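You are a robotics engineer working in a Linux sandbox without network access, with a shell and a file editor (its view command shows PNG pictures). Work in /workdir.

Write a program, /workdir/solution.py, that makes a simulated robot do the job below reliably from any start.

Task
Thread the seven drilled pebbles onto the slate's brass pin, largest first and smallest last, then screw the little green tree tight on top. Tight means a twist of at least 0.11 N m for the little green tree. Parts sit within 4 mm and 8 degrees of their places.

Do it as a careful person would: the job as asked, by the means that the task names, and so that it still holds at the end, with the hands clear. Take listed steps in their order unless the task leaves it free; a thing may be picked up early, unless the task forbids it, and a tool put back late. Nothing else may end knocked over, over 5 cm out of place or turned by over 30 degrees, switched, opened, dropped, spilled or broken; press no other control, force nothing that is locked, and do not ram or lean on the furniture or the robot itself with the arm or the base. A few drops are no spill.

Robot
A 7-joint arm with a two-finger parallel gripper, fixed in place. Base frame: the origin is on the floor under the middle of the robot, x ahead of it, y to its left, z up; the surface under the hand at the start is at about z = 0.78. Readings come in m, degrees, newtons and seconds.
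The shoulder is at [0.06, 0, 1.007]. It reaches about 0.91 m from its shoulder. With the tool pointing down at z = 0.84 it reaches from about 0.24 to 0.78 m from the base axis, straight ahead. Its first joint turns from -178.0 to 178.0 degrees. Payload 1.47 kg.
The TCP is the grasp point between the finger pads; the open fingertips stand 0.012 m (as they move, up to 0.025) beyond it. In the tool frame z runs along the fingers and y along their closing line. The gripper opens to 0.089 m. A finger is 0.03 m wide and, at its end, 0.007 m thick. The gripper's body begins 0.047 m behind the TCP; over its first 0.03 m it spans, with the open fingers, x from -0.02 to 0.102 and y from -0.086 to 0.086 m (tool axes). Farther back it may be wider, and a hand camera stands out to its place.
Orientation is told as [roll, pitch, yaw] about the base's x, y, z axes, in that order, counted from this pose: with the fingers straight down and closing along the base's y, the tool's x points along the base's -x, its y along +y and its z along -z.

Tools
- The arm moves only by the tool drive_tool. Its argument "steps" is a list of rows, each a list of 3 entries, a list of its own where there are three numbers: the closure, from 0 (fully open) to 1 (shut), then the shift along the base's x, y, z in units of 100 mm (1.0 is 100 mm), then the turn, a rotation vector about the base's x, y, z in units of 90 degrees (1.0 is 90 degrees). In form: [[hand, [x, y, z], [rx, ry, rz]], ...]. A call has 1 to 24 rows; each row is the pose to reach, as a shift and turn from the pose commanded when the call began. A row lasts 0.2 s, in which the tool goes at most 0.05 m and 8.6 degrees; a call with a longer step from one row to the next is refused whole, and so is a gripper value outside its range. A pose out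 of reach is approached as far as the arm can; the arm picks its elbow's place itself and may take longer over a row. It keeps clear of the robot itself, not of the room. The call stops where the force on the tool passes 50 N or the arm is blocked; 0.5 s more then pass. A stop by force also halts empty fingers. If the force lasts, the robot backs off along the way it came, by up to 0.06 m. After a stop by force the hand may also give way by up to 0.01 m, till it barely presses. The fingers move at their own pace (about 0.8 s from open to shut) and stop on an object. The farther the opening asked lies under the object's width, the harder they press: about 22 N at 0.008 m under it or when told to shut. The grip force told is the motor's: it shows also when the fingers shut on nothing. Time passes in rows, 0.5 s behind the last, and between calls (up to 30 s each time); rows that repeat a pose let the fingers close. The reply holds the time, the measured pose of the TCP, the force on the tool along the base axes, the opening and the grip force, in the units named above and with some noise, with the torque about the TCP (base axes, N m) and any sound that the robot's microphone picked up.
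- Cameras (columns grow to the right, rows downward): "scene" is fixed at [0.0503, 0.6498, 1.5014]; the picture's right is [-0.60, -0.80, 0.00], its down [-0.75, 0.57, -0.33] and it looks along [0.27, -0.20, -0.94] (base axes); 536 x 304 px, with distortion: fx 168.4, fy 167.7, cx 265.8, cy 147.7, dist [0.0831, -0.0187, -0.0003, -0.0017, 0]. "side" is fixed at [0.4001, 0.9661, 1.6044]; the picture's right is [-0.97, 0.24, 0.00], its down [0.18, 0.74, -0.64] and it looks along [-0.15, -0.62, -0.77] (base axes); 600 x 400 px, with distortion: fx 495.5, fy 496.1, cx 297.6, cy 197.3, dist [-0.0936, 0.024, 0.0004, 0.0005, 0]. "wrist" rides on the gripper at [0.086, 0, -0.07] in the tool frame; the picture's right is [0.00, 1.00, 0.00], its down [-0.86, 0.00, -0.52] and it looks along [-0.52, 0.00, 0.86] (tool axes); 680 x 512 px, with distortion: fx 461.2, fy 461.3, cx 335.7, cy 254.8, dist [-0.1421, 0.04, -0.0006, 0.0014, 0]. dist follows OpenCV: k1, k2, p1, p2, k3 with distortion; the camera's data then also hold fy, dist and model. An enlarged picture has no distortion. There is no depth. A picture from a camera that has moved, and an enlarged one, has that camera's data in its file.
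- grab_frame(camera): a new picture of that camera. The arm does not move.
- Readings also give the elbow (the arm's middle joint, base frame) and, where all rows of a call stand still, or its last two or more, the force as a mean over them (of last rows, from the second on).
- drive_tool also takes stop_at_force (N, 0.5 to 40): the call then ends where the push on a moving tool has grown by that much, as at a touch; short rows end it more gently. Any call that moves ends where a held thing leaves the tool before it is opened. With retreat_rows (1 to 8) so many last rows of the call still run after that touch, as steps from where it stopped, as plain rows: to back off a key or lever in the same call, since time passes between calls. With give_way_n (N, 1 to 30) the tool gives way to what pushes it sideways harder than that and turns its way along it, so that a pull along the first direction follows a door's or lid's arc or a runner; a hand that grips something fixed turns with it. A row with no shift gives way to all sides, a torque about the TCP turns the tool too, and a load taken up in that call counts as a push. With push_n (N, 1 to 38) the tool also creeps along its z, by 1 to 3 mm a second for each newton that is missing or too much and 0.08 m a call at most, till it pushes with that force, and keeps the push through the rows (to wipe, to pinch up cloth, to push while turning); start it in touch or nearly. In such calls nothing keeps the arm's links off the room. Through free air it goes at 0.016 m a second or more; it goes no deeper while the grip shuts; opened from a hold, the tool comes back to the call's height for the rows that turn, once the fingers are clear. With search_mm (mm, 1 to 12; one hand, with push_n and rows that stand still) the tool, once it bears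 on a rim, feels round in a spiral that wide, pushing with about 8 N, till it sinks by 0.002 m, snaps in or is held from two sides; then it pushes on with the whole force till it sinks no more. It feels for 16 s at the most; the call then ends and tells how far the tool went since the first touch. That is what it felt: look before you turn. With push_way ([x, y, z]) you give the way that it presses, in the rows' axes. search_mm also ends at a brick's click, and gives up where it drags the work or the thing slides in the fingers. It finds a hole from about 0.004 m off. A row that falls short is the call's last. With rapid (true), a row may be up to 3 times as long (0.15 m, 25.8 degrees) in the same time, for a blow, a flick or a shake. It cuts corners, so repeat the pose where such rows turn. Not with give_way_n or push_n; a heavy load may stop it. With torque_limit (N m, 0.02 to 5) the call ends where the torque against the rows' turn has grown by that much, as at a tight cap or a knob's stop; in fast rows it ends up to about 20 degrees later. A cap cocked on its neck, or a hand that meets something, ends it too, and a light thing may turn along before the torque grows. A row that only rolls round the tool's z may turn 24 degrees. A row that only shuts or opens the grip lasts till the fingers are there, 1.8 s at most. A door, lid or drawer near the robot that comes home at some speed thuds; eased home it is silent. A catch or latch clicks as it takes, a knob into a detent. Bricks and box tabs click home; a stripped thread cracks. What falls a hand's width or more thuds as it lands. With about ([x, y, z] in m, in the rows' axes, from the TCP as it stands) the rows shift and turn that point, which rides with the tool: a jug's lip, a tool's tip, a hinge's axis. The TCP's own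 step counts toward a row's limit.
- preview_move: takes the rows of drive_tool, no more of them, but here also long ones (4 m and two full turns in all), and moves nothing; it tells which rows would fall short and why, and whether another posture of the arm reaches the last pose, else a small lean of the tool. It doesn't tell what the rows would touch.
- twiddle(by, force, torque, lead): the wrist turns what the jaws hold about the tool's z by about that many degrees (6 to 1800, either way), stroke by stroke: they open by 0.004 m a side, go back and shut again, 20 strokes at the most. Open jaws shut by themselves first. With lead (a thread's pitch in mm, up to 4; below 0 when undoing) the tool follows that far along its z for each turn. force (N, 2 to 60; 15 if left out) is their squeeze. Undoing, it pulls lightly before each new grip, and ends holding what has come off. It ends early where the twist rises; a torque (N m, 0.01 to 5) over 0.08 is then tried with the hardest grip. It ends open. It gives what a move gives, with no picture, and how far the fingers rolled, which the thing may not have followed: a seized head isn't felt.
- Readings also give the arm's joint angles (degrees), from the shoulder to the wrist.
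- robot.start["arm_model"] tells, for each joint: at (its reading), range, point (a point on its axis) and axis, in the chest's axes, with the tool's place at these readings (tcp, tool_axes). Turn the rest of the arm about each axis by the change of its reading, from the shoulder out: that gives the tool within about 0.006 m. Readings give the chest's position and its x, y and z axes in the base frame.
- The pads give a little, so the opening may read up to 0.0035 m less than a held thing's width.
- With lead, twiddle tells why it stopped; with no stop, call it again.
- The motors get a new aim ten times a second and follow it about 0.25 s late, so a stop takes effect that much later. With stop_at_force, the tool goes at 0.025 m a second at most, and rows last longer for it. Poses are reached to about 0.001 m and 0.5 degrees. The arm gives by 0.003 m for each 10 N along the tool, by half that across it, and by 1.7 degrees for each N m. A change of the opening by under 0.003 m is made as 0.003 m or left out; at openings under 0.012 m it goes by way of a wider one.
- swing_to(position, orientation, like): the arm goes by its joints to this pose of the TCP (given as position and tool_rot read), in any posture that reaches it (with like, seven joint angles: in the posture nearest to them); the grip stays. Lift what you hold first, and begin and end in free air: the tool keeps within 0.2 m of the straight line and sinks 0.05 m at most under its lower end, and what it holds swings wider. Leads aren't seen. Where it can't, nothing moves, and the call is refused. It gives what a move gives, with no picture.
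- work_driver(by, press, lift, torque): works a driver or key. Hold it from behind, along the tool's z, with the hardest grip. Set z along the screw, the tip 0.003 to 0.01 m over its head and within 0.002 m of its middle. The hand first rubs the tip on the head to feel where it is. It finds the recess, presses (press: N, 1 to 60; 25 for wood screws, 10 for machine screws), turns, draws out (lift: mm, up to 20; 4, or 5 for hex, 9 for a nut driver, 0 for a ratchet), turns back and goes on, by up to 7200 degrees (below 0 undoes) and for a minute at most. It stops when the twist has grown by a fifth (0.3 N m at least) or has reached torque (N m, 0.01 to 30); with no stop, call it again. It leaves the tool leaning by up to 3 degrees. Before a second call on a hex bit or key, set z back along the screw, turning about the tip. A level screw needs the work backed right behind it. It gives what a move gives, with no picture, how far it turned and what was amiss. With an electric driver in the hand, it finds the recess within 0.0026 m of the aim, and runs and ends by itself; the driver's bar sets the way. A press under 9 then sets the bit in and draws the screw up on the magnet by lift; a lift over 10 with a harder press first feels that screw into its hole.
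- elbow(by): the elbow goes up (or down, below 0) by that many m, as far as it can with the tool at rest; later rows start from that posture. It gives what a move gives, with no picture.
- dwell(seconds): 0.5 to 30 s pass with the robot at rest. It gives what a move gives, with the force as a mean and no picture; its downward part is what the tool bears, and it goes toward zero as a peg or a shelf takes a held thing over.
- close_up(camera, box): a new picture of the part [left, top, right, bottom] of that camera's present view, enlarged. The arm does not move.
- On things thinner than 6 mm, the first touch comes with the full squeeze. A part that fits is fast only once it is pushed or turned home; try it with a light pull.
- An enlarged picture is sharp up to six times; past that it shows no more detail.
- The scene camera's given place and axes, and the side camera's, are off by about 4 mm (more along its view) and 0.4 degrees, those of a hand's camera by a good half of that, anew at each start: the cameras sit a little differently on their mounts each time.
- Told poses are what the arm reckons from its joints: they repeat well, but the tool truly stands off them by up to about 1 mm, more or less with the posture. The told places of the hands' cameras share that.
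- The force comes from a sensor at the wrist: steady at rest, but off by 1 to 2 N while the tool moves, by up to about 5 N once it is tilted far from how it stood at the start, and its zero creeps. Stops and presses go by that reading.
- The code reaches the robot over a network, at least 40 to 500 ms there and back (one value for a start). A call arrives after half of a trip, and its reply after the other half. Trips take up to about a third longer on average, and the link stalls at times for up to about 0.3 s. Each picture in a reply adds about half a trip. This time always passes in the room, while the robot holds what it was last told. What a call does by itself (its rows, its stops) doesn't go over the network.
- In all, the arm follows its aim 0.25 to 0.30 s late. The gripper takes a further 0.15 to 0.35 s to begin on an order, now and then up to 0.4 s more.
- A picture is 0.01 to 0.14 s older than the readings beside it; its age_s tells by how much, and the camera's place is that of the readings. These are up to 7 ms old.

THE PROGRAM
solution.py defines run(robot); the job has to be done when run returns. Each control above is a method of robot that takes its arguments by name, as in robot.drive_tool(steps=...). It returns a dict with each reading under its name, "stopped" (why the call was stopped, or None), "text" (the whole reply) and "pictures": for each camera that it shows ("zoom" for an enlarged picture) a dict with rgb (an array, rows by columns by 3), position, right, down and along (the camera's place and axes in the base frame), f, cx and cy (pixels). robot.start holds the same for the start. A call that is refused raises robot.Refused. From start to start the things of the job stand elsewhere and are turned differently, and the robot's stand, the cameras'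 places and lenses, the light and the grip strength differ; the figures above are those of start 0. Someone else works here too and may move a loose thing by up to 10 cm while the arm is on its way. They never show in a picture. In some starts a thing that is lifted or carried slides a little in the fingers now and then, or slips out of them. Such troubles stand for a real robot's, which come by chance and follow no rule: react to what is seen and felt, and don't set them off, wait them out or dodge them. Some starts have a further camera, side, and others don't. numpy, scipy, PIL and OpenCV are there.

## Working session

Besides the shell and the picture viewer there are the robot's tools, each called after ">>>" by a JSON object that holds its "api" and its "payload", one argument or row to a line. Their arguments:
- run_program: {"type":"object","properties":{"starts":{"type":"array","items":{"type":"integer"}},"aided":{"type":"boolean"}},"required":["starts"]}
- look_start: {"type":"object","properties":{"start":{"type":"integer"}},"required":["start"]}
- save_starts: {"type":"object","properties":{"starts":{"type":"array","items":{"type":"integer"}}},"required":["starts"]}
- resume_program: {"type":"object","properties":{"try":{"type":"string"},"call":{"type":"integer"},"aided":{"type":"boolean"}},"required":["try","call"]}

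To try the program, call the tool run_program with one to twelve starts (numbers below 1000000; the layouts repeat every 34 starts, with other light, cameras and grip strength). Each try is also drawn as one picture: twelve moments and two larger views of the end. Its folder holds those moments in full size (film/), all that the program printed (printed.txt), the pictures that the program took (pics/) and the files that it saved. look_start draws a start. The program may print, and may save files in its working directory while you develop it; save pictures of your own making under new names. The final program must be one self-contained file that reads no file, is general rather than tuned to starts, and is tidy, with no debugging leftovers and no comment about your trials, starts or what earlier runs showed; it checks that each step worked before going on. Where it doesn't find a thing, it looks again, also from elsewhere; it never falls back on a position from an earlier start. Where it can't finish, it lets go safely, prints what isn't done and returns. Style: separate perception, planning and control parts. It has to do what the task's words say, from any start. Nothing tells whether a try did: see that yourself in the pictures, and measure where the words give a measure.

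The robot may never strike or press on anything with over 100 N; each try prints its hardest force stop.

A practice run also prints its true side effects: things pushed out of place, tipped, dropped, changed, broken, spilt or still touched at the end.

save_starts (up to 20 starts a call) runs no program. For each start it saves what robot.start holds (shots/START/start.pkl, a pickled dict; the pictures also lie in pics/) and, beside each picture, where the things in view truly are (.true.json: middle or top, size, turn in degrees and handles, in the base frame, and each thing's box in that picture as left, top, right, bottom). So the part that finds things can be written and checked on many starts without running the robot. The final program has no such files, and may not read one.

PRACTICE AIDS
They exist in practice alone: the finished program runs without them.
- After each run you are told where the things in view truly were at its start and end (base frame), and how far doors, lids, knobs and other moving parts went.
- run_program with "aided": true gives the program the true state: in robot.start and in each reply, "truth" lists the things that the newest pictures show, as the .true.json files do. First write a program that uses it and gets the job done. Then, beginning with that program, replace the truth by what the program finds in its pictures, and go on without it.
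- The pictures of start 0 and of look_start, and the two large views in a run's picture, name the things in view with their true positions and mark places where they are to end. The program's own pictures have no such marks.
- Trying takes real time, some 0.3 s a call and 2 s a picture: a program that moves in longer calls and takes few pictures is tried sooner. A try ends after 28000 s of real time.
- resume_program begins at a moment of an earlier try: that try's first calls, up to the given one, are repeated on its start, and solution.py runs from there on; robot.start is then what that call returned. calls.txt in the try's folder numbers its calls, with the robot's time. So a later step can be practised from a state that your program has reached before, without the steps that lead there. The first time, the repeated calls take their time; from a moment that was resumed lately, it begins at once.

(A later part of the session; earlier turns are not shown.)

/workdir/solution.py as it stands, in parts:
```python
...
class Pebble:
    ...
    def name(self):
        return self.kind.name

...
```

View /workdir/runs/034_start371/film.png

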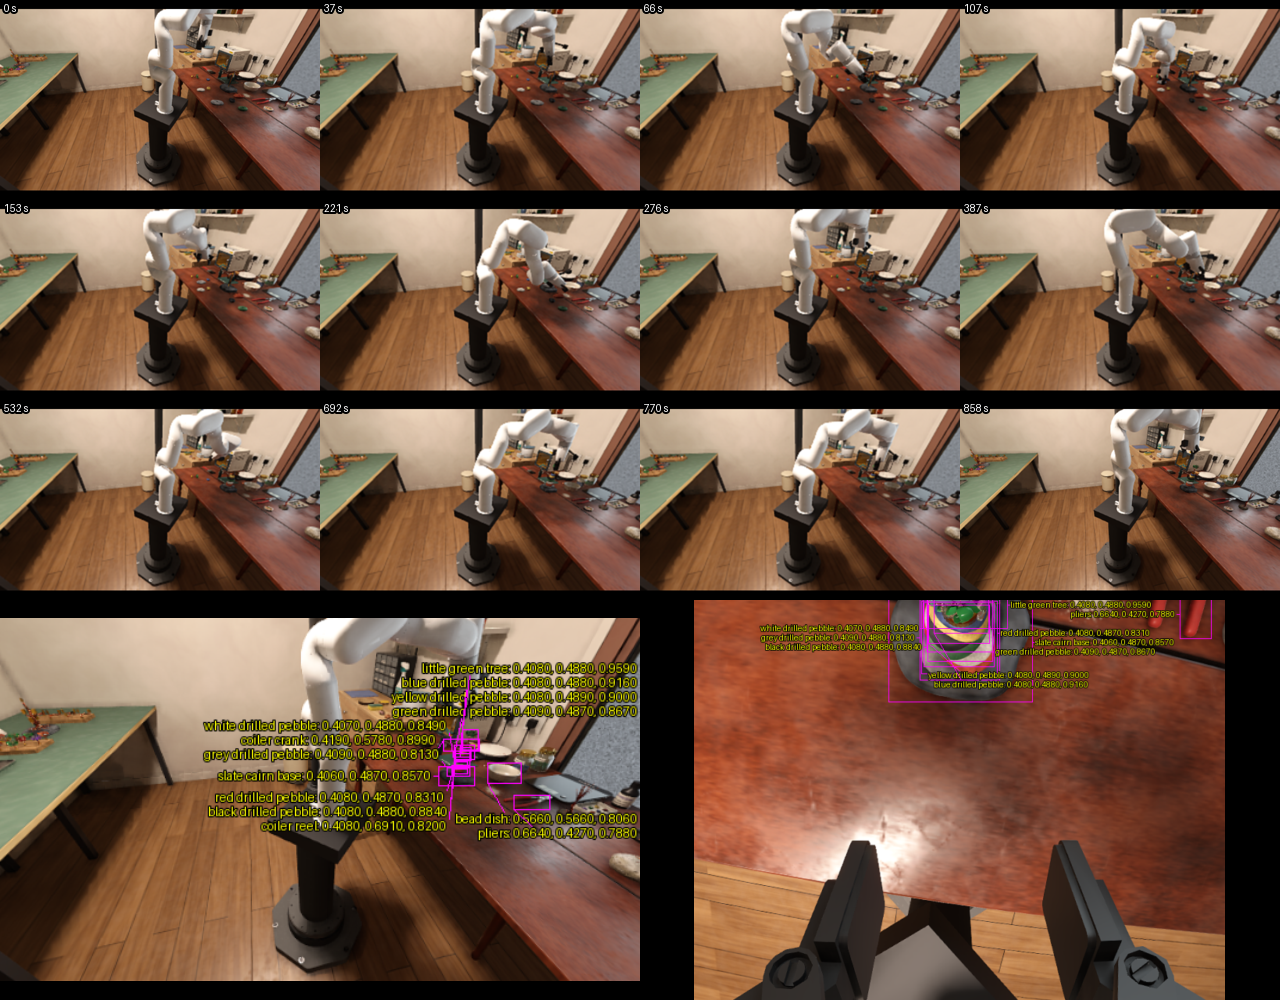

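```bash
cd /workdir && dev/build.sh final && awk 'length>120{print FILENAME": "FNR": "length}' solution.py; grep -n -i -E "dbg|trial|start [0-9]|open\(|pickle|truth|TODO|earlier run" solution.py; python3 -m pyflakes solution.py 2>&1 | head; sed -n 1,310p src/c_perception.py
```

```text
1769 solution.py
python3.13: No module named pyflakes


# ---------------------------------------------------------------- perception

class View:
    """One picture with the camera's place and lens; shift and turn correct the told mount."""

    def __init__(self, picture, shift=(0, 0, 0), turn=(0, 0, 0)):
        told = np.stack([picture["right"], picture["down"], picture["along"]], axis=1)
        self.picture = picture
        self.position = picture["position"] + told @ np.asarray(shift, float)
        self.axes = told @ Rotation.from_rotvec(turn).as_matrix()
        self.focal = np.array([picture["f"], picture.get("fy", picture["f"])])
        self.centre = np.array([picture["cx"], picture["cy"]])
        self.dist = np.array(picture.get("dist", np.zeros(5)), float)
        self.hidden = []            # outlines of what is left out of the picture
        self.hand = None            # TCP and tool axes as the picture was taken

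    def project(self, points):
        """Pixels (column, row) of points; NaN for points far outside the lens's field."""
        local = (np.asarray(points, float) - self.position) @ self.axes
        depth = np.where(local[..., 2] > 1e-3, local[..., 2], np.nan)
        a, b = local[..., 0] / depth, local[..., 1] / depth
        r2 = np.where(a * a + b * b < 2.0, a * a + b * b, np.nan)
        k1, k2, p1, p2, k3 = self.dist
        bulge = 1 + r2 * (k1 + r2 * (k2 + r2 * k3))
        u = a * bulge + 2 * p1 * a * b + p2 * (r2 + 2 * a * a)
        v = b * bulge + p1 * (r2 + 2 * b * b) + 2 * p2 * a * b
        return np.stack([u, v], axis=-1) * self.focal + self.centre

    def slide(self, point, z):
        """The point at height z on the line of sight through point."""
        ray = point - self.position
        return self.position + ray * (z - self.position[2]) / ray[..., 2:]

    def slant(self, point):
        """Tangent of the angle between the line of sight to point and the vertical."""
        return level_distance(point, self.position) / (self.position[2] - point[2])

    def in_hand(self, point):
        """A point in the tool frame."""
        tcp, axes = self.hand
        return axes.T @ (point - tcp)

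    def hide_hand(self, opening):
        """Leaves the fingers and the palm out of the picture."""
        tcp, axes = self.hand
        inner, tip = opening / 2 - 0.002, fingertip(opening) + 0.003
        finger = [(inner, tip), (inner + 0.013, tip), (inner, -0.04), (inner + 0.032, -0.04)]
        bodies = [[(x, side * y, z) for x in (-0.018, 0.018) for y, z in finger] for side in (1, -1)]
        bodies.append([(x, y, z) for x in (-0.03, 0.03) for y in (-0.05, 0.05) for z in (-0.046, -0.06)])
        for corners in bodies:
            pixels = self.project(tcp + np.array(corners) @ axes.T)
            pixels = pixels[np.isfinite(pixels).all(axis=1)]
            if len(pixels) > 2:
                self.hidden.append(cv2.convexHull(np.round(pixels).astype(np.int32)))

    def colours(self, points, grain=0.0):
        """Log colours at a 2-D array of points, smoothed over grain (m); NaN where unseen."""
        image = self.picture["rgb"].astype(np.float32)
        spread = grain * self.focal[0] / np.linalg.norm(points.mean(axis=(0, 1)) - self.position)
        if spread > 0.4:
            image = cv2.GaussianBlur(image, (0, 0), spread)
        image = np.log(image + 8)
        for outline in self.hidden:
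            cv2.fillConvexPoly(image, outline, (np.nan,) * 3)
        pixels = np.nan_to_num(self.project(points), nan=-10).astype(np.float32)
        return cv2.remap(image, pixels[..., 0], pixels[..., 1], cv2.INTER_LINEAR,
                         borderMode=cv2.BORDER_CONSTANT, borderValue=(np.nan,) * 3)


def square_grid(centre, half, step, az=0.0):
    """Level grid of points; its columns run along az."""
    ticks = np.arange(-round(half / step), round(half / step) + 1) * step
    return centre + ticks[None, :, None] * heading(az) + ticks[:, None, None] * heading(az + 90)


def polar_grid(centre, angles, radii):
    ways = np.array([heading(angle) for angle in angles])
    return centre + ways[:, None, :] * np.asarray(radii)[None, :, None]


def tint(colours):
    return colours[..., [0, 2]] - colours[..., 1:2]


def off_colour(kind, tints):
    """How far tints lie from this pebble's, which glare may fade; infinite where another's fits clearly better."""
    def off(each):
        return np.min([np.linalg.norm(tints - fade * np.array(each.tint), axis=-1) for fade in (1, 0.8, 0.6)], axis=0)

    offs = {each: off(each) for each in KINDS}
    return np.where(offs[kind] < np.min(list(offs.values()), axis=0) + 0.08, offs[kind], np.inf)


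def is_grey(colours):
    t = tint(colours)
    return (t[..., 0] > -0.12) & (t[..., 0] < 0.24) & (np.abs(t[..., 1]) < 0.2)


def is_brass(colours):
    t = tint(colours)
    return (t[..., 1] < -0.35) & (t[..., 0] > -0.05) & (t[..., 0] < -0.62 * t[..., 1])


def is_leaf(colours):
    t = tint(colours)
    return (t[..., 0] < -0.25) & (t[..., 1] < -0.2)


def is_wood(colours):
    t = tint(colours)
    return (t[..., 0] > 0.17) & (t[..., 1] > -1.6 * t[..., 0]) & (t[..., 1] < 0.03)


def greenness(colours):
    """From 0 for wood to 1 for green paint."""
    return np.nan_to_num(np.clip((0.2 - tint(colours)[..., 0]) / 0.3, 0, 1))


def ring_mean(image, inner, outer):
    """Mean of image over a ring (radii in cells) round each cell."""
    y, x = np.ogrid[-int(outer):int(outer) + 1, -int(outer):int(outer) + 1]
    ring = ((np.hypot(x, y) >= inner) & (np.hypot(x, y) <= outer)).astype(np.float32)
    return cv2.filter2D(image.astype(np.float32), -1, ring / ring.sum(), borderType=cv2.BORDER_CONSTANT)


def peaks(score, least, apart, most):
    """Cells (row, column) of the highest local maxima, the best first."""
    score = np.nan_to_num(score, nan=-np.inf)
    cells = np.argwhere((score >= ndimage.maximum_filter(score, 2 * apart + 1)) & (score > least))
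    chosen = []
    for cell in sorted(map(tuple, cells), key=lambda cell: -score[cell]):
        if all(np.hypot(cell[0] - other[0], cell[1] - other[1]) > apart for other in chosen):
            chosen.append(cell)
        if len(chosen) == most:
            break
    return chosen


def best_first(things):
    return sorted(things, key=lambda thing: -thing.score)


@dataclass
class Stray:
    """A thing that stands, leans or is wedged in, so that it has to be drawn clear before it can be taken."""
    place: np.ndarray
    edge: float = None      # azimuth of the long axis, for a pebble that stands on its edge
    stroke: float = 0.045   # how far it has to be drawn


@dataclass
class Pebble:
    """A pebble that lies flat."""
    kind: Kind
    place: np.ndarray       # the middle of the hole's upper end
    yaw: float              # azimuth of the long axis
    score: float

    @property
    def name(self):
        return self.kind.name

    @property
    def sure(self):
        return self.score > 0.28

    def columns(self):
        """Upright cylinders (x, y, top, radius) that cover it."""
        reach = (self.kind.length - self.kind.width) / 2 * heading(self.yaw)
        return [(*(self.place + share * reach), self.kind.width / 2) for share in (0, -1, 1)]

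    def found_again(self, view):
        """This pebble as a view from close by shows it, or None."""
        pebbles = find_pebbles(view, self.place, 0.02, [self.kind])
        if not pebbles:
            return None
        return replace(pebbles[0], yaw=self.yaw + wrap(pebbles[0].yaw - self.yaw, 180))


def find_pebbles(view, centre, half, kinds=KINDS):
    """The drilled pebbles that lie on the bench round centre, the best match first."""
    points = square_grid(at_height(centre, BENCH_Z + 0.016), half, 0.001)
    light = view.colours(points, 0.0005).max(axis=2)
    unseen = ndimage.maximum_filter(np.isnan(light), 9)
    light = np.nan_to_num(light)
    blurred = cv2.GaussianBlur(light, (0, 0), 1.2)
    around = np.min([np.roll(blurred, np.round(7.5 * heading(a)[:2]).astype(int), axis=(0, 1))
                     for a in range(0, 360, 30)], axis=0)
    depth = np.where(unseen, 0, around - blurred)
    darkness = np.where(depth > 0.1, ring_mean(light, 5, 8) - ring_mean(light, 0, 3), 0)
    matches = [match_outline(view, points[cell], BENCH_Z, kinds) for cell in peaks(darkness, 0.2, 8, 40)]
    return best_first(pebble for pebble in matches if pebble and pebble.score > 0.15)


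def match_outline(view, hole, floor, kinds=KINDS):
    """The pebble whose colour and outline are seen round this hole, or None."""
    angles, radii = np.arange(0, 360, 5.0), np.arange(0.004, 0.052, 0.0005)
    middle = at_height(hole, floor + 0.009)
    points = polar_grid(middle, angles, radii)
    colours = view.colours(points, 0.0003)
    colours[np.linalg.norm(points - view.slide(hole, middle[2]), axis=2) < 0.006] = np.nan
    face = colours[:, radii < 0.0125]
    if np.isnan(face).mean() > 0.7:
        return None
    face_tint = np.nanmedian(tint(face), axis=(0, 1))
    change = np.roll(colours, -2, axis=1) - np.roll(colours, 2, axis=1)
    edge = np.hypot(change.mean(axis=2), 2.5 * np.linalg.norm(tint(change), axis=2))
    edge[:, :2] = edge[:, -2:] = np.nan
    seen = np.isfinite(edge)
    edge = np.nan_to_num(edge ** 2 / (edge ** 2 + 0.2 ** 2))
    on_outline = 0.5 * (edge + ndimage.maximum_filter1d(edge, 5, axis=1))
    within = np.maximum.accumulate(edge, axis=1)
    away = view.slant(middle) * np.cos(np.radians(angles - azimuth(middle - view.position)))
    flank = 0.004 * away ** 2 - 0.0015 * away          # a slanting look shows the pebble's side too
    yaws, rays = np.arange(0, 180, 3.0), np.arange(len(angles))
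    best = None
    for kind in kinds:
        off = off_colour(kind, face_tint)
        if off > 0.3:
            continue
        outline = kind.radius(angles[None] - yaws[:, None]) + flank + 0.0003
        cells = np.minimum(np.round((outline - radii[0]) / 0.0005).astype(int), len(radii) - 1)
        visible = seen[rays, cells]
        fit = (on_outline[rays, cells] - 0.8 * within[rays, cells - 10]) * visible
        scores = fit.sum(axis=1) / np.maximum(visible.sum(axis=1), 0.85 * len(angles)) - 0.3 * off
        if best is None or scores.max() > best.score:
            best = Pebble(kind, at_height(hole, floor + kind.height - 0.001),
                          float(yaws[scores.argmax()]), float(scores.max()))
    return best if best and best.score > 0.1 else None


def find_stray_pebbles(view, centre, half, kind):
    """Ovals of this pebble's colour, of any shape that it can show from above, the best match first."""
    step = 0.0015
    points = square_grid(at_height(centre, BENCH_Z + 0.021), half, step)
    colours = view.colours(points, 0.0005)
    down, across = np.gradient(np.dstack([colours.mean(axis=2), 2.5 * tint(colours)]), axis=(0, 1))
    slopes = np.nan_to_num(across + 1j * down)
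    edges = ((slopes ** 2).sum(axis=2) / ((np.abs(slopes) ** 2).sum(axis=2) + 0.04 ** 2)).astype(np.complex64)
    best, edge_yaws = np.zeros(edges.shape, np.float32), np.full(edges.shape, None)
    for yaw, length, width in product(range(0, 180, 12), kind.length * np.array([0.86, 0.93, 1.0, 1.08]),
                                      np.linspace(kind.height, 1.08 * kind.width, 7)):
        kernel = oval_kernel(yaw, length / step, width / step)
        fit = cv2.filter2D(edges.real, -1, kernel.real) + cv2.filter2D(edges.imag, -1, kernel.imag)
        edge_yaws[fit > best] = yaw if width < 0.58 * length else None
        best = np.maximum(best, fit)
    score = best * ring_mean(off_colour(kind, tint(colours)) < 0.22, 0, 5)
    dbg('   stray scores', [round(float(score[cell]), 2) for cell in peaks(score, 0.55, 10, 8)])
    return [Stray(points[cell], edge_yaws[cell]) for cell in peaks(score, 0.65, 10, 8)]


def oval_kernel(yaw, length, width):
    """A pebble's outline (sizes in cells) as squared complex normals, which match edges of either sign."""
    angles = np.arange(0, 360, 5.0)
    unit = oval_radius(1, 1, angles) * np.exp(1j * np.radians(angles))
    rim = (length * unit.real + 1j * width * unit.imag) * np.exp(1j * np.radians(yaw))
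    normals = 1j * (np.roll(rim, 1) - np.roll(rim, -1))
    kernel = np.zeros((65, 65), np.complex64)
    cells = np.round(rim + 32 + 32j)
    np.add.at(kernel, (cells.imag.astype(int), cells.real.astype(int)), (normals / np.abs(normals)) ** 2 / len(rim))
    return kernel


def find_slates(view, centre, half):
    """Places where the slate may stand, as (score, tip of its pin): a grey patch under a brass tip."""
    points = square_grid(at_height(centre, SLATE_TOP - 0.008), half, 0.002)
    colours = view.colours(points, 0.001)
    seen = np.isfinite(colours[..., 0])
    grey = is_grey(colours) & (colours[..., 1] < 5.4)
    within = ring_mean(grey, 12, 27) / np.maximum(ring_mean(seen, 12, 27), 0.75)
    beyond = ring_mean(grey, 36, 44) / np.maximum(ring_mean(seen, 36, 44), 0.3)
    brass = is_brass(view.colours(points + (PIN_TOP - 0.005 - points[0, 0, 2]) * UP, 0.0005))
    tips = ndimage.maximum_filter(ring_mean(brass, 0, 1), 9)
    patch = cv2.GaussianBlur(within - beyond, (0, 0), 2)
    return [(float(patch[cell] + 0.5 * tips[cell]), at_height(points[cell], PIN_TOP))
            for cell in peaks(patch, 0.45, 25, 3)]


def rim_strength(colours, radius, angles):
    """For each cell, how much of a circle (radius in cells) round it runs along a colour edge."""
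    colours = cv2.GaussianBlur(colours, (0, 0), 1.2)
    slopes = np.gradient(colours, axis=(0, 1))
    total = np.zeros(colours.shape[:2], np.float32)
    for angle in angles:
        x, y = heading(angle)[:2]
        across = np.nan_to_num(np.linalg.norm(x * slopes[1] + y * slopes[0], axis=2))
        shift = np.float32([[1, 0, -radius * x], [0, 1, -radius * y]])
        total += cv2.warpAffine((across / (across + 0.06)).astype(np.float32), shift, total.shape[::-1])
    return total / len(angles)


def find_pin(view, near, half):
    """The pin's tip, seen from above within half of near and taken at near's height, or None."""
    step = 0.0001
    points = square_grid(near - 0.001 * UP, half + PIN_RADIUS, step)
    colours = view.colours(points)
    angles = np.arange(0, 360, 10.0)
    if view.slant(near) > 0.03:                         # the shaft joins the tip's nearer side
        angles = azimuth(near - view.position) + np.linspace(-95, 95, 25)
    brass = is_brass(colours) | (colours[..., 1] > 5.5)
    score = rim_strength(colours, PIN_RADIUS / step, angles) * ring_mean(brass, 0, 0.85 * PIN_RADIUS / step)
    cell = np.unravel_index(score.argmax(), score.shape)
    dbg('   pin score %.2f' % score[cell], points[cell], 'slant %.2f' % view.slant(near))
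    return points[cell] + 0.001 * UP if score[cell] > 0.3 else None


def fit_mount(sightings):
    """The camera's true shift and turn on the hand, from (view, pin's tip) seen in several poses."""
```

```bash
cd /workdir && sed -n 310,600p src/c_perception.py
```

```text
    """The camera's true shift and turn on the hand, from (view, pin's tip) seen in several poses."""
    pixels = [view.project(tip) for view, tip in sightings]
    first = sightings[0][1]

    def misfit(x):
        errors = []
        for (view, tip), pixel in zip(sightings, pixels):
            seen = View(view.picture, x[:3], x[3:6]).project(first + x[6:]) - pixel
            errors.append(seen / view.focal * np.linalg.norm(tip - view.position) / 0.00025)
        return np.r_[np.concatenate(errors), x[:3] / 0.003, x[3:6] / 0.004, x[8] / 0.001]

    fit = least_squares(misfit, np.zeros(9), loss="soft_l1", x_scale=0.001)
    dbg('   mount', fit.x * 1000, 'res', fit.fun[:-7] * 0.25)
    return fit.x[:3], fit.x[3:6], first + fit.x[6:]


@dataclass
class Tree:
    """The tree as it lies on its side."""
    nut: np.ndarray         # the middle of the nut
    yaw: float              # azimuth from the nut to the crown
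    score: float
    name = TREE

    @property
    def place(self):
        return self.along(CROWN_AT / 2)

    @property
    def sure(self):
        return self.score > 0.62

    def along(self, distance):
        """The point on the tree's axis that far from the nut's middle."""
        slope = np.radians(TREE_SLOPE)
        return self.nut + distance * (np.cos(slope) * heading(self.yaw) + np.sin(slope) * UP)

    def columns(self):
        """Upright cylinders (x, y, top, radius) that cover it."""
        return [(*(self.along(distance) + radius * UP), radius) for distance, radius
                in ((0, NUT_RADIUS), (CROWN_AT / 2, 0.006), (CROWN_AT, CROWN_RADIUS))]

    def found_again(self, view):
        """The tree as a view from close by shows it, or None."""
        trees = find_trees(view, self.place, 0.075)
        if not trees:
            return None
        return replace(trees[0], yaw=self.yaw + wrap(trees[0].yaw - self.yaw))


def is_foliage(view, points):
    """Where a millimetre grid of points shows speckled green."""
    colours = view.colours(points, 0.0004)
    light = np.nan_to_num(colours[..., 1], nan=4.5)
    rough = ring_mean(np.abs(light - cv2.GaussianBlur(light, (0, 0), 2)) > 0.09, 0, 4)
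    return is_leaf(colours) & (rough > 0.25)


def find_trees(view, centre, half):
    """Brass nuts on the bench with a green crown at the right distance, the best match first."""
    points = square_grid(at_height(centre, BENCH_Z + 0.016), half, 0.001)
    crown = is_foliage(view, points + 0.010 * UP)
    brass = is_brass(view.colours(points, 0.0004))
    nuts = ring_mean(brass, 0, 8) - ring_mean(brass, 15, 20)
    trees = []
    for cell in peaks(nuts, 0.3, 15, 12):
        offsets = points[crown] - points[cell]
        distance = np.hypot(offsets[:, 0], offsets[:, 1])
        near = offsets[(distance > 0.035) & (distance < 0.072)]
        if len(near) < 100:
            continue
        middle = np.median(near, axis=0)
        bunched = (np.linalg.norm(near - middle, axis=1) < 0.026).sum()
        score = float(nuts[cell] * min(1.0, bunched / 300))
        if score > 0.3:
            rough = Tree(at_height(points[cell], BENCH_Z + NUT_RADIUS + 0.001), azimuth(middle), score)
            trees.append(centre_tree(view, rough))
    return best_first(filter(None, trees))


def nut_patch(view, tree):
    """Points of the brass patch at the tree's nut; None if it is too long or too dull, as pale wood is."""
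    points = square_grid(tree.nut, 0.04, 0.0004)
    colours = view.colours(points, 0.0002)
    brass = ndimage.binary_opening(is_brass(colours), np.ones((4, 4)))
    blobs = ndimage.label(ndimage.binary_closing(brass, np.ones((6, 6))))[0]
    central = blobs[np.linalg.norm(points - tree.nut, axis=2) < 0.01]
    if not central.any():
        return None
    patch = blobs == 1 + np.bincount(central)[1:].argmax()
    length = np.ptp(np.percentile(points[patch] @ heading(tree.yaw), (1, 99)))
    return points[patch] if length < 0.042 and np.nanstd(colours[..., 1][patch]) > 0.19 else None


def centre_tree(view, tree):
    """The tree, placed by its nut's free end and its crown's middle; None if the nut isn't one."""
    nut = nut_patch(view, tree)
    crown = square_grid(tree.along(CROWN_AT), 0.032, 0.0004)
    leaves = crown[is_leaf(view.colours(crown, 0.0002))]
    if nut is None or len(leaves) < 200:
        return None
    around = np.radians(np.arange(0, 360, 10))[:, None]
    for _ in range(2):
        way, side = heading(tree.yaw), heading(tree.yaw + 90)
        rim = np.cos(around) * side + np.sin(around) * np.cross(tree.along(1) - tree.nut, side)
        rim = view.slide(tree.along(-NUT_LENGTH / 2) + NUT_RADIUS * rim, tree.nut[2])
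        along = np.percentile(nut @ way, 0.5) - (rim @ way).min()
        flanks = np.percentile((nut - tree.nut) @ side, (1, 99))
        skew = np.percentile((leaves - tree.nut) @ side, (0.5, 99.5)).mean() - flanks.mean()
        tree = Tree(tree.nut + along * way + flanks.mean() * side, tree.yaw + np.degrees(skew / CROWN_AT), tree.score)
    return tree if 0.015 < np.ptp(flanks) < 0.032 else None


def find_stray_trees(view, centre, half):
    """Patches of foliage that may be the tree's crown, the densest first."""
    points = square_grid(at_height(centre, BENCH_Z + 0.033), half, 0.001)
    density = cv2.GaussianBlur(ring_mean(is_foliage(view, points), 0, 1000 * CROWN_RADIUS), (0, 0), 4)
    return [Stray(points[cell], stroke=0.085) for cell in peaks(density, 0.04, 30, 12)]


def find_hole(view, near):
    """The middle of the lower end of the held pebble's hole, seen from straight above, or None."""
    step, chamfer = 0.00012, 0.002 * UP
    points = square_grid(near + chamfer, 0.018, step)
    colours = view.colours(points)
    score = rim_strength(colours, HOLE_RADIUS / step, np.arange(0, 360, 10.0))
    cell = np.unravel_index(score.argmax(), score.shape)
    dbg('   hole score %.2f' % score[cell], (points[cell] - near) * 1000)
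    return points[cell] - chamfer if score[cell] > 0.57 else None


def find_held_nut(view, near, az):
    """The middle of the held nut's lower end, taken at near's height, by the rear part of its rim; or None."""
    step = 0.0002
    points = square_grid(near, 0.009 + NUT_RADIUS, step, az)
    middle = len(points) // 2
    score = rim_strength(view.colours(points), NUT_RADIUS / step, np.linspace(135, 225, 31))[middle]
    found = peaks(score[None], 0.85 * score.max(), 5, 3)
    dbg('   nut', [(round(float(score[c]), 2), round((c - middle) * step * 1000, 1)) for _, c in peaks(score[None], 0.3, 5, 4)])
    return points[middle, min(found)[1]] if score.max() > 0.4 else None


def shows_crown(view, middle):
    """Whether the tree's crown stands round middle, seen from above."""
    points = square_grid(middle, 0.04, 0.001)
    leaves = points[is_leaf(view.colours(points, 0.0004))]
    dbg('   crown', len(leaves), (np.median(leaves, axis=0) - middle) * 1000 if len(leaves) else '')
    return len(leaves) > 300 and level_distance(np.median(leaves, axis=0), middle) < 0.012


class Ground:
    """A map of the bench from many views: where it is bare, and how near the clutter is."""
    STEP, HALF = 0.005, 1.1

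    def __init__(self, shoulder):
        self.points = square_grid(at_height(shoulder, BENCH_Z), self.HALF, self.STEP)
        self.seen = np.zeros(self.points.shape[:2], int)
        self.wood = np.zeros_like(self.seen)
        self.green = np.zeros(self.seen.shape, np.float32)
        self.bare = np.ones(self.seen.shape, bool)
        self.room = np.ones(self.seen.shape)
        self.fixtures = []          # upright cylinders (x, y, top, radius) over the tall clutter
        self.beyond_stand = np.linalg.norm(self.points[..., :2] - shoulder[:2], axis=2) > 0.56

    def add(self, view):
        colours = view.colours(self.points, 0.002)
        self.seen += np.isfinite(colours[..., 0])
        self.wood += is_wood(colours)
        self.green += greenness(colours)

    def mark_clutter(self, columns):
        """Clutter is every sizeable patch that isn't wood, apart from the known things' columns."""
        known = np.zeros(self.seen.shape, bool)
        for x, y, _, radius in columns:
            known |= np.hypot(self.points[..., 0] - x, self.points[..., 1] - y) < radius + 0.014
        free = known | (2 * self.wood >= np.maximum(self.seen, 1))
        self.fixtures = self.coiler_columns(np.where(known, 0, self.green / np.maximum(self.seen, 1)))
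        self.bare = ring_mean(free, 0, 3) > 0.65
        patches = ndimage.binary_opening(~free & (self.seen > 0) & self.beyond_stand, np.ones((5, 5)))
        if patches.any():
            self.room = ndimage.distance_transform_edt(~patches) * self.STEP

    def coiler_columns(self, green):
        """Columns over the wire coiler, found by its green plate, whose back the spool hides; none if it isn't seen."""
        offsets, matches = square_grid(np.zeros(3), 0.13, self.STEP), []
        for az in range(0, 360, 5):
            along, back = np.abs(offsets @ heading(az)), offsets @ heading(az + 90)
            plate = (along < 0.075) & (np.abs(back) < 0.065) & ((along > 0.035) | (back < 0.01))
            border = ~plate & (along < 0.095) & (np.abs(back) < 0.085)
            fit = cv2.filter2D(green, -1, plate / plate.sum() - border / border.sum())
            matches.append((fit.max(), az, np.unravel_index(fit.argmax(), fit.shape)))
        fit, az, cell = max(matches)
        dbg('   coiler %.2f' % fit, az, self.points[cell])
        return [(*(self.points[cell] + along * heading(az) + back * heading(az + 90) + height * UP), radius)
                for along, back, height, radius in COILER if fit > 0.4]

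    def cells(self, points):
        cells = np.round((points[..., :2] - self.points[0, 0, :2]) / self.STEP).astype(int)
        cells = np.clip(cells, 0, len(self.room) - 1)
        return cells[..., 1], cells[..., 0]

    def room_at(self, points):
        """Level distance from each point to the nearest clutter."""
        return self.room[self.cells(points)]

    def is_bare(self, point):
        return self.bare[self.cells(point)]


class Scene:
    """What is known of the job's things."""

    def __init__(self, shoulder):
        self.ground = Ground(shoulder)
        self.loose = {}             # name: Pebble or Tree, for what lies about
        self.last_seen = {}         # name: place, kept when a thing is lost
        self.stacked = []           # the kinds on the pin, from the bottom up
        self.tree_on_pin = False
        self.pin = np.array([np.nan, np.nan, PIN_TOP])      # its tip
        self.pin_lost = False
        self.bench_places = []      # where things have lain, so there is bench

    def wanted(self):
        """Names of the things that are not on the pin yet."""
        return [kind.name for kind in KINDS if kind not in self.stacked] + ([] if self.tree_on_pin else [TREE])

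    def note(self, view, centre, half):
        """Takes in the wanted things that a view shows lying on the bench, and gives them, the best match first."""
        found = [thing for thing in find_pebbles(view, centre, half) + find_trees(view, centre, half)
                 if thing.name in self.wanted() and self.is_credible(view, thing)]
        for thing in reversed(found):
            known = self.loose.get(thing.name)
            moved = known and thing.sure and level_distance(thing.place, known.place) > 0.015
            if known is None or moved or thing.score > known.score:
                self.keep(thing)
        return found

    def keep(self, thing):
        self.loose[thing.name], self.last_seen[thing.name] = thing, thing.place
        dbg_thing(thing.name, thing)

    def is_credible(self, view, thing):
        """A doubtful match counts only on bare bench, and none counts on the slate or in the stack's picture."""
        points = np.array(thing.columns())[:, :3]
        on_cairn = any(level_distance(point, self.pin) < SLATE_RADIUS - 0.012 or self.behind_stack(view, point)
                       for point in points)
        return not on_cairn and (thing.sure or all(map(self.ground.is_bare, points)))

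    def behind_stack(self, view, point):
        return any(level_distance(view.slide(point, top), self.pin) < radius - 0.004
                   for _, _, top, radius in self.cairn_columns()[1:])

    def strays(self, view, centre, half, name):
        """What a view shows that may be this thing in an awkward pose, the best match first."""
        if name == TREE:
            found = find_stray_trees(view, centre, half)
        else:
            found = find_stray_pebbles(view, centre, half, next(kind for kind in KINDS if kind.name == name))
        others = self.loose_columns(but=name)
        dbg('   strays', [(np.round(s.place[:2], 3).tolist(), s.edge, bool(self.ground.is_bare(s.place))) for s in found])
        return [stray for stray in found
                if self.ground.is_bare(stray.place) and not self.behind_stack(view, stray.place)
                and all(level_distance(stray.place, column) > column[3] - 0.004 for column in others)]

    def level(self):
        """Height of the stack's top."""
        return SLATE_TOP + sum(kind.height for kind in self.stacked)

    def top(self):
        """Height of the tallest of the job's things."""
        return self.pin[2] + (TREE_LENGTH if self.tree_on_pin else 0)

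    def cairn_columns(self):
        x, y, _ = self.pin
        tops = SLATE_TOP + np.cumsum([kind.height for kind in self.stacked])
        return ([(x, y, SLATE_TOP - 0.003, SLATE_RADIUS - 0.006), (x, y, self.pin[2], PIN_RADIUS + 0.004)]
                + [(x, y, top, kind.length / 2) for top, kind in zip(tops, self.stacked)])

    def loose_columns(self, but=None):
        return [column for name, thing in self.loose.items() if name != but for column in thing.columns()]

    def obstacles(self, but=None):
        """Columns over all that the hand has to keep clear of."""
        return self.cairn_columns() + self.loose_columns(but) + self.ground.fixtures
```

```bash
cd /workdir && python3 - <<'EOF'
import ast
src=open('solution.py').read(); tree=ast.parse(src)
loads={n.id for n in ast.walk(tree) if isinstance(n,ast.Name) and isinstance(n.ctx,ast.Load)}|{n.attr for n in ast.walk(tree) if isinstance(n,ast.Attribute) and isinstance(n.ctx,ast.Load)}
for n in ast.walk(tree):
    if isinstance(n,(ast.FunctionDef,ast.ClassDef)) and n.name not in loads and not n.name.startswith('__'): print('unused def',n.name)
    if isinstance(n,ast.FunctionDef):
        st={m.id for m in ast.walk(n) if isinstance(m,ast.Name) and isinstance(m.ctx,ast.Store)}|{a.arg for a in n.args.args}
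        ld={m.id for m in ast.walk(n) if isinstance(m,ast.Name) and isinstance(m.ctx,ast.Load)}
        for v in st-ld-{'_','self'}: print('unused local',n.name,v)
    if isinstance(n,ast.Attribute) and isinstance(n.ctx,ast.Store) and n.attr not in loads: print('unused attr',n.attr)
for n in tree.body:
    if isinstance(n,ast.Assign):
        for m in ast.walk(n):
            if isinstance(m,ast.Name) and isinstance(m.ctx,ast.Store) and m.id not in loads: print('unused global',m.id)
EOF
md5sum solution.py; cp solution.py dev/solution_035.py; tail -20 solution.py
```

```text
unused def run
e0c9727f938dcebf82a4b5c7f2c16c9f  solution.py
                    self.arm.move(at_height(self.arm.tcp, BENCH_Z), step=0.005, stop_at_force=4)
                    self.let_go()
                self.free_hand()
                self.rise()
                self.swing_through(self.planner.hub(self.arm.tcp))
                return
            except (Trouble, self.robot.Refused) as trouble:
                print(f"While withdrawing, {trouble}.")


def run(robot):
    """Does the job, or as much of it as can be done, and leaves the hand clear."""
    job = Job(robot)
    try:
        job.do()
        print("Done: the pebbles are on the pin and the tree is tight.")
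    except Exception as reason:     # whatever stops the job, the hand has to let go safely
        missing = ", ".join(job.scene.wanted()) or "nothing"
        print(f"Not done, as {reason}. Not on the pin: {missing}. The tree is not screwed tight.")
    job.withdraw()
```

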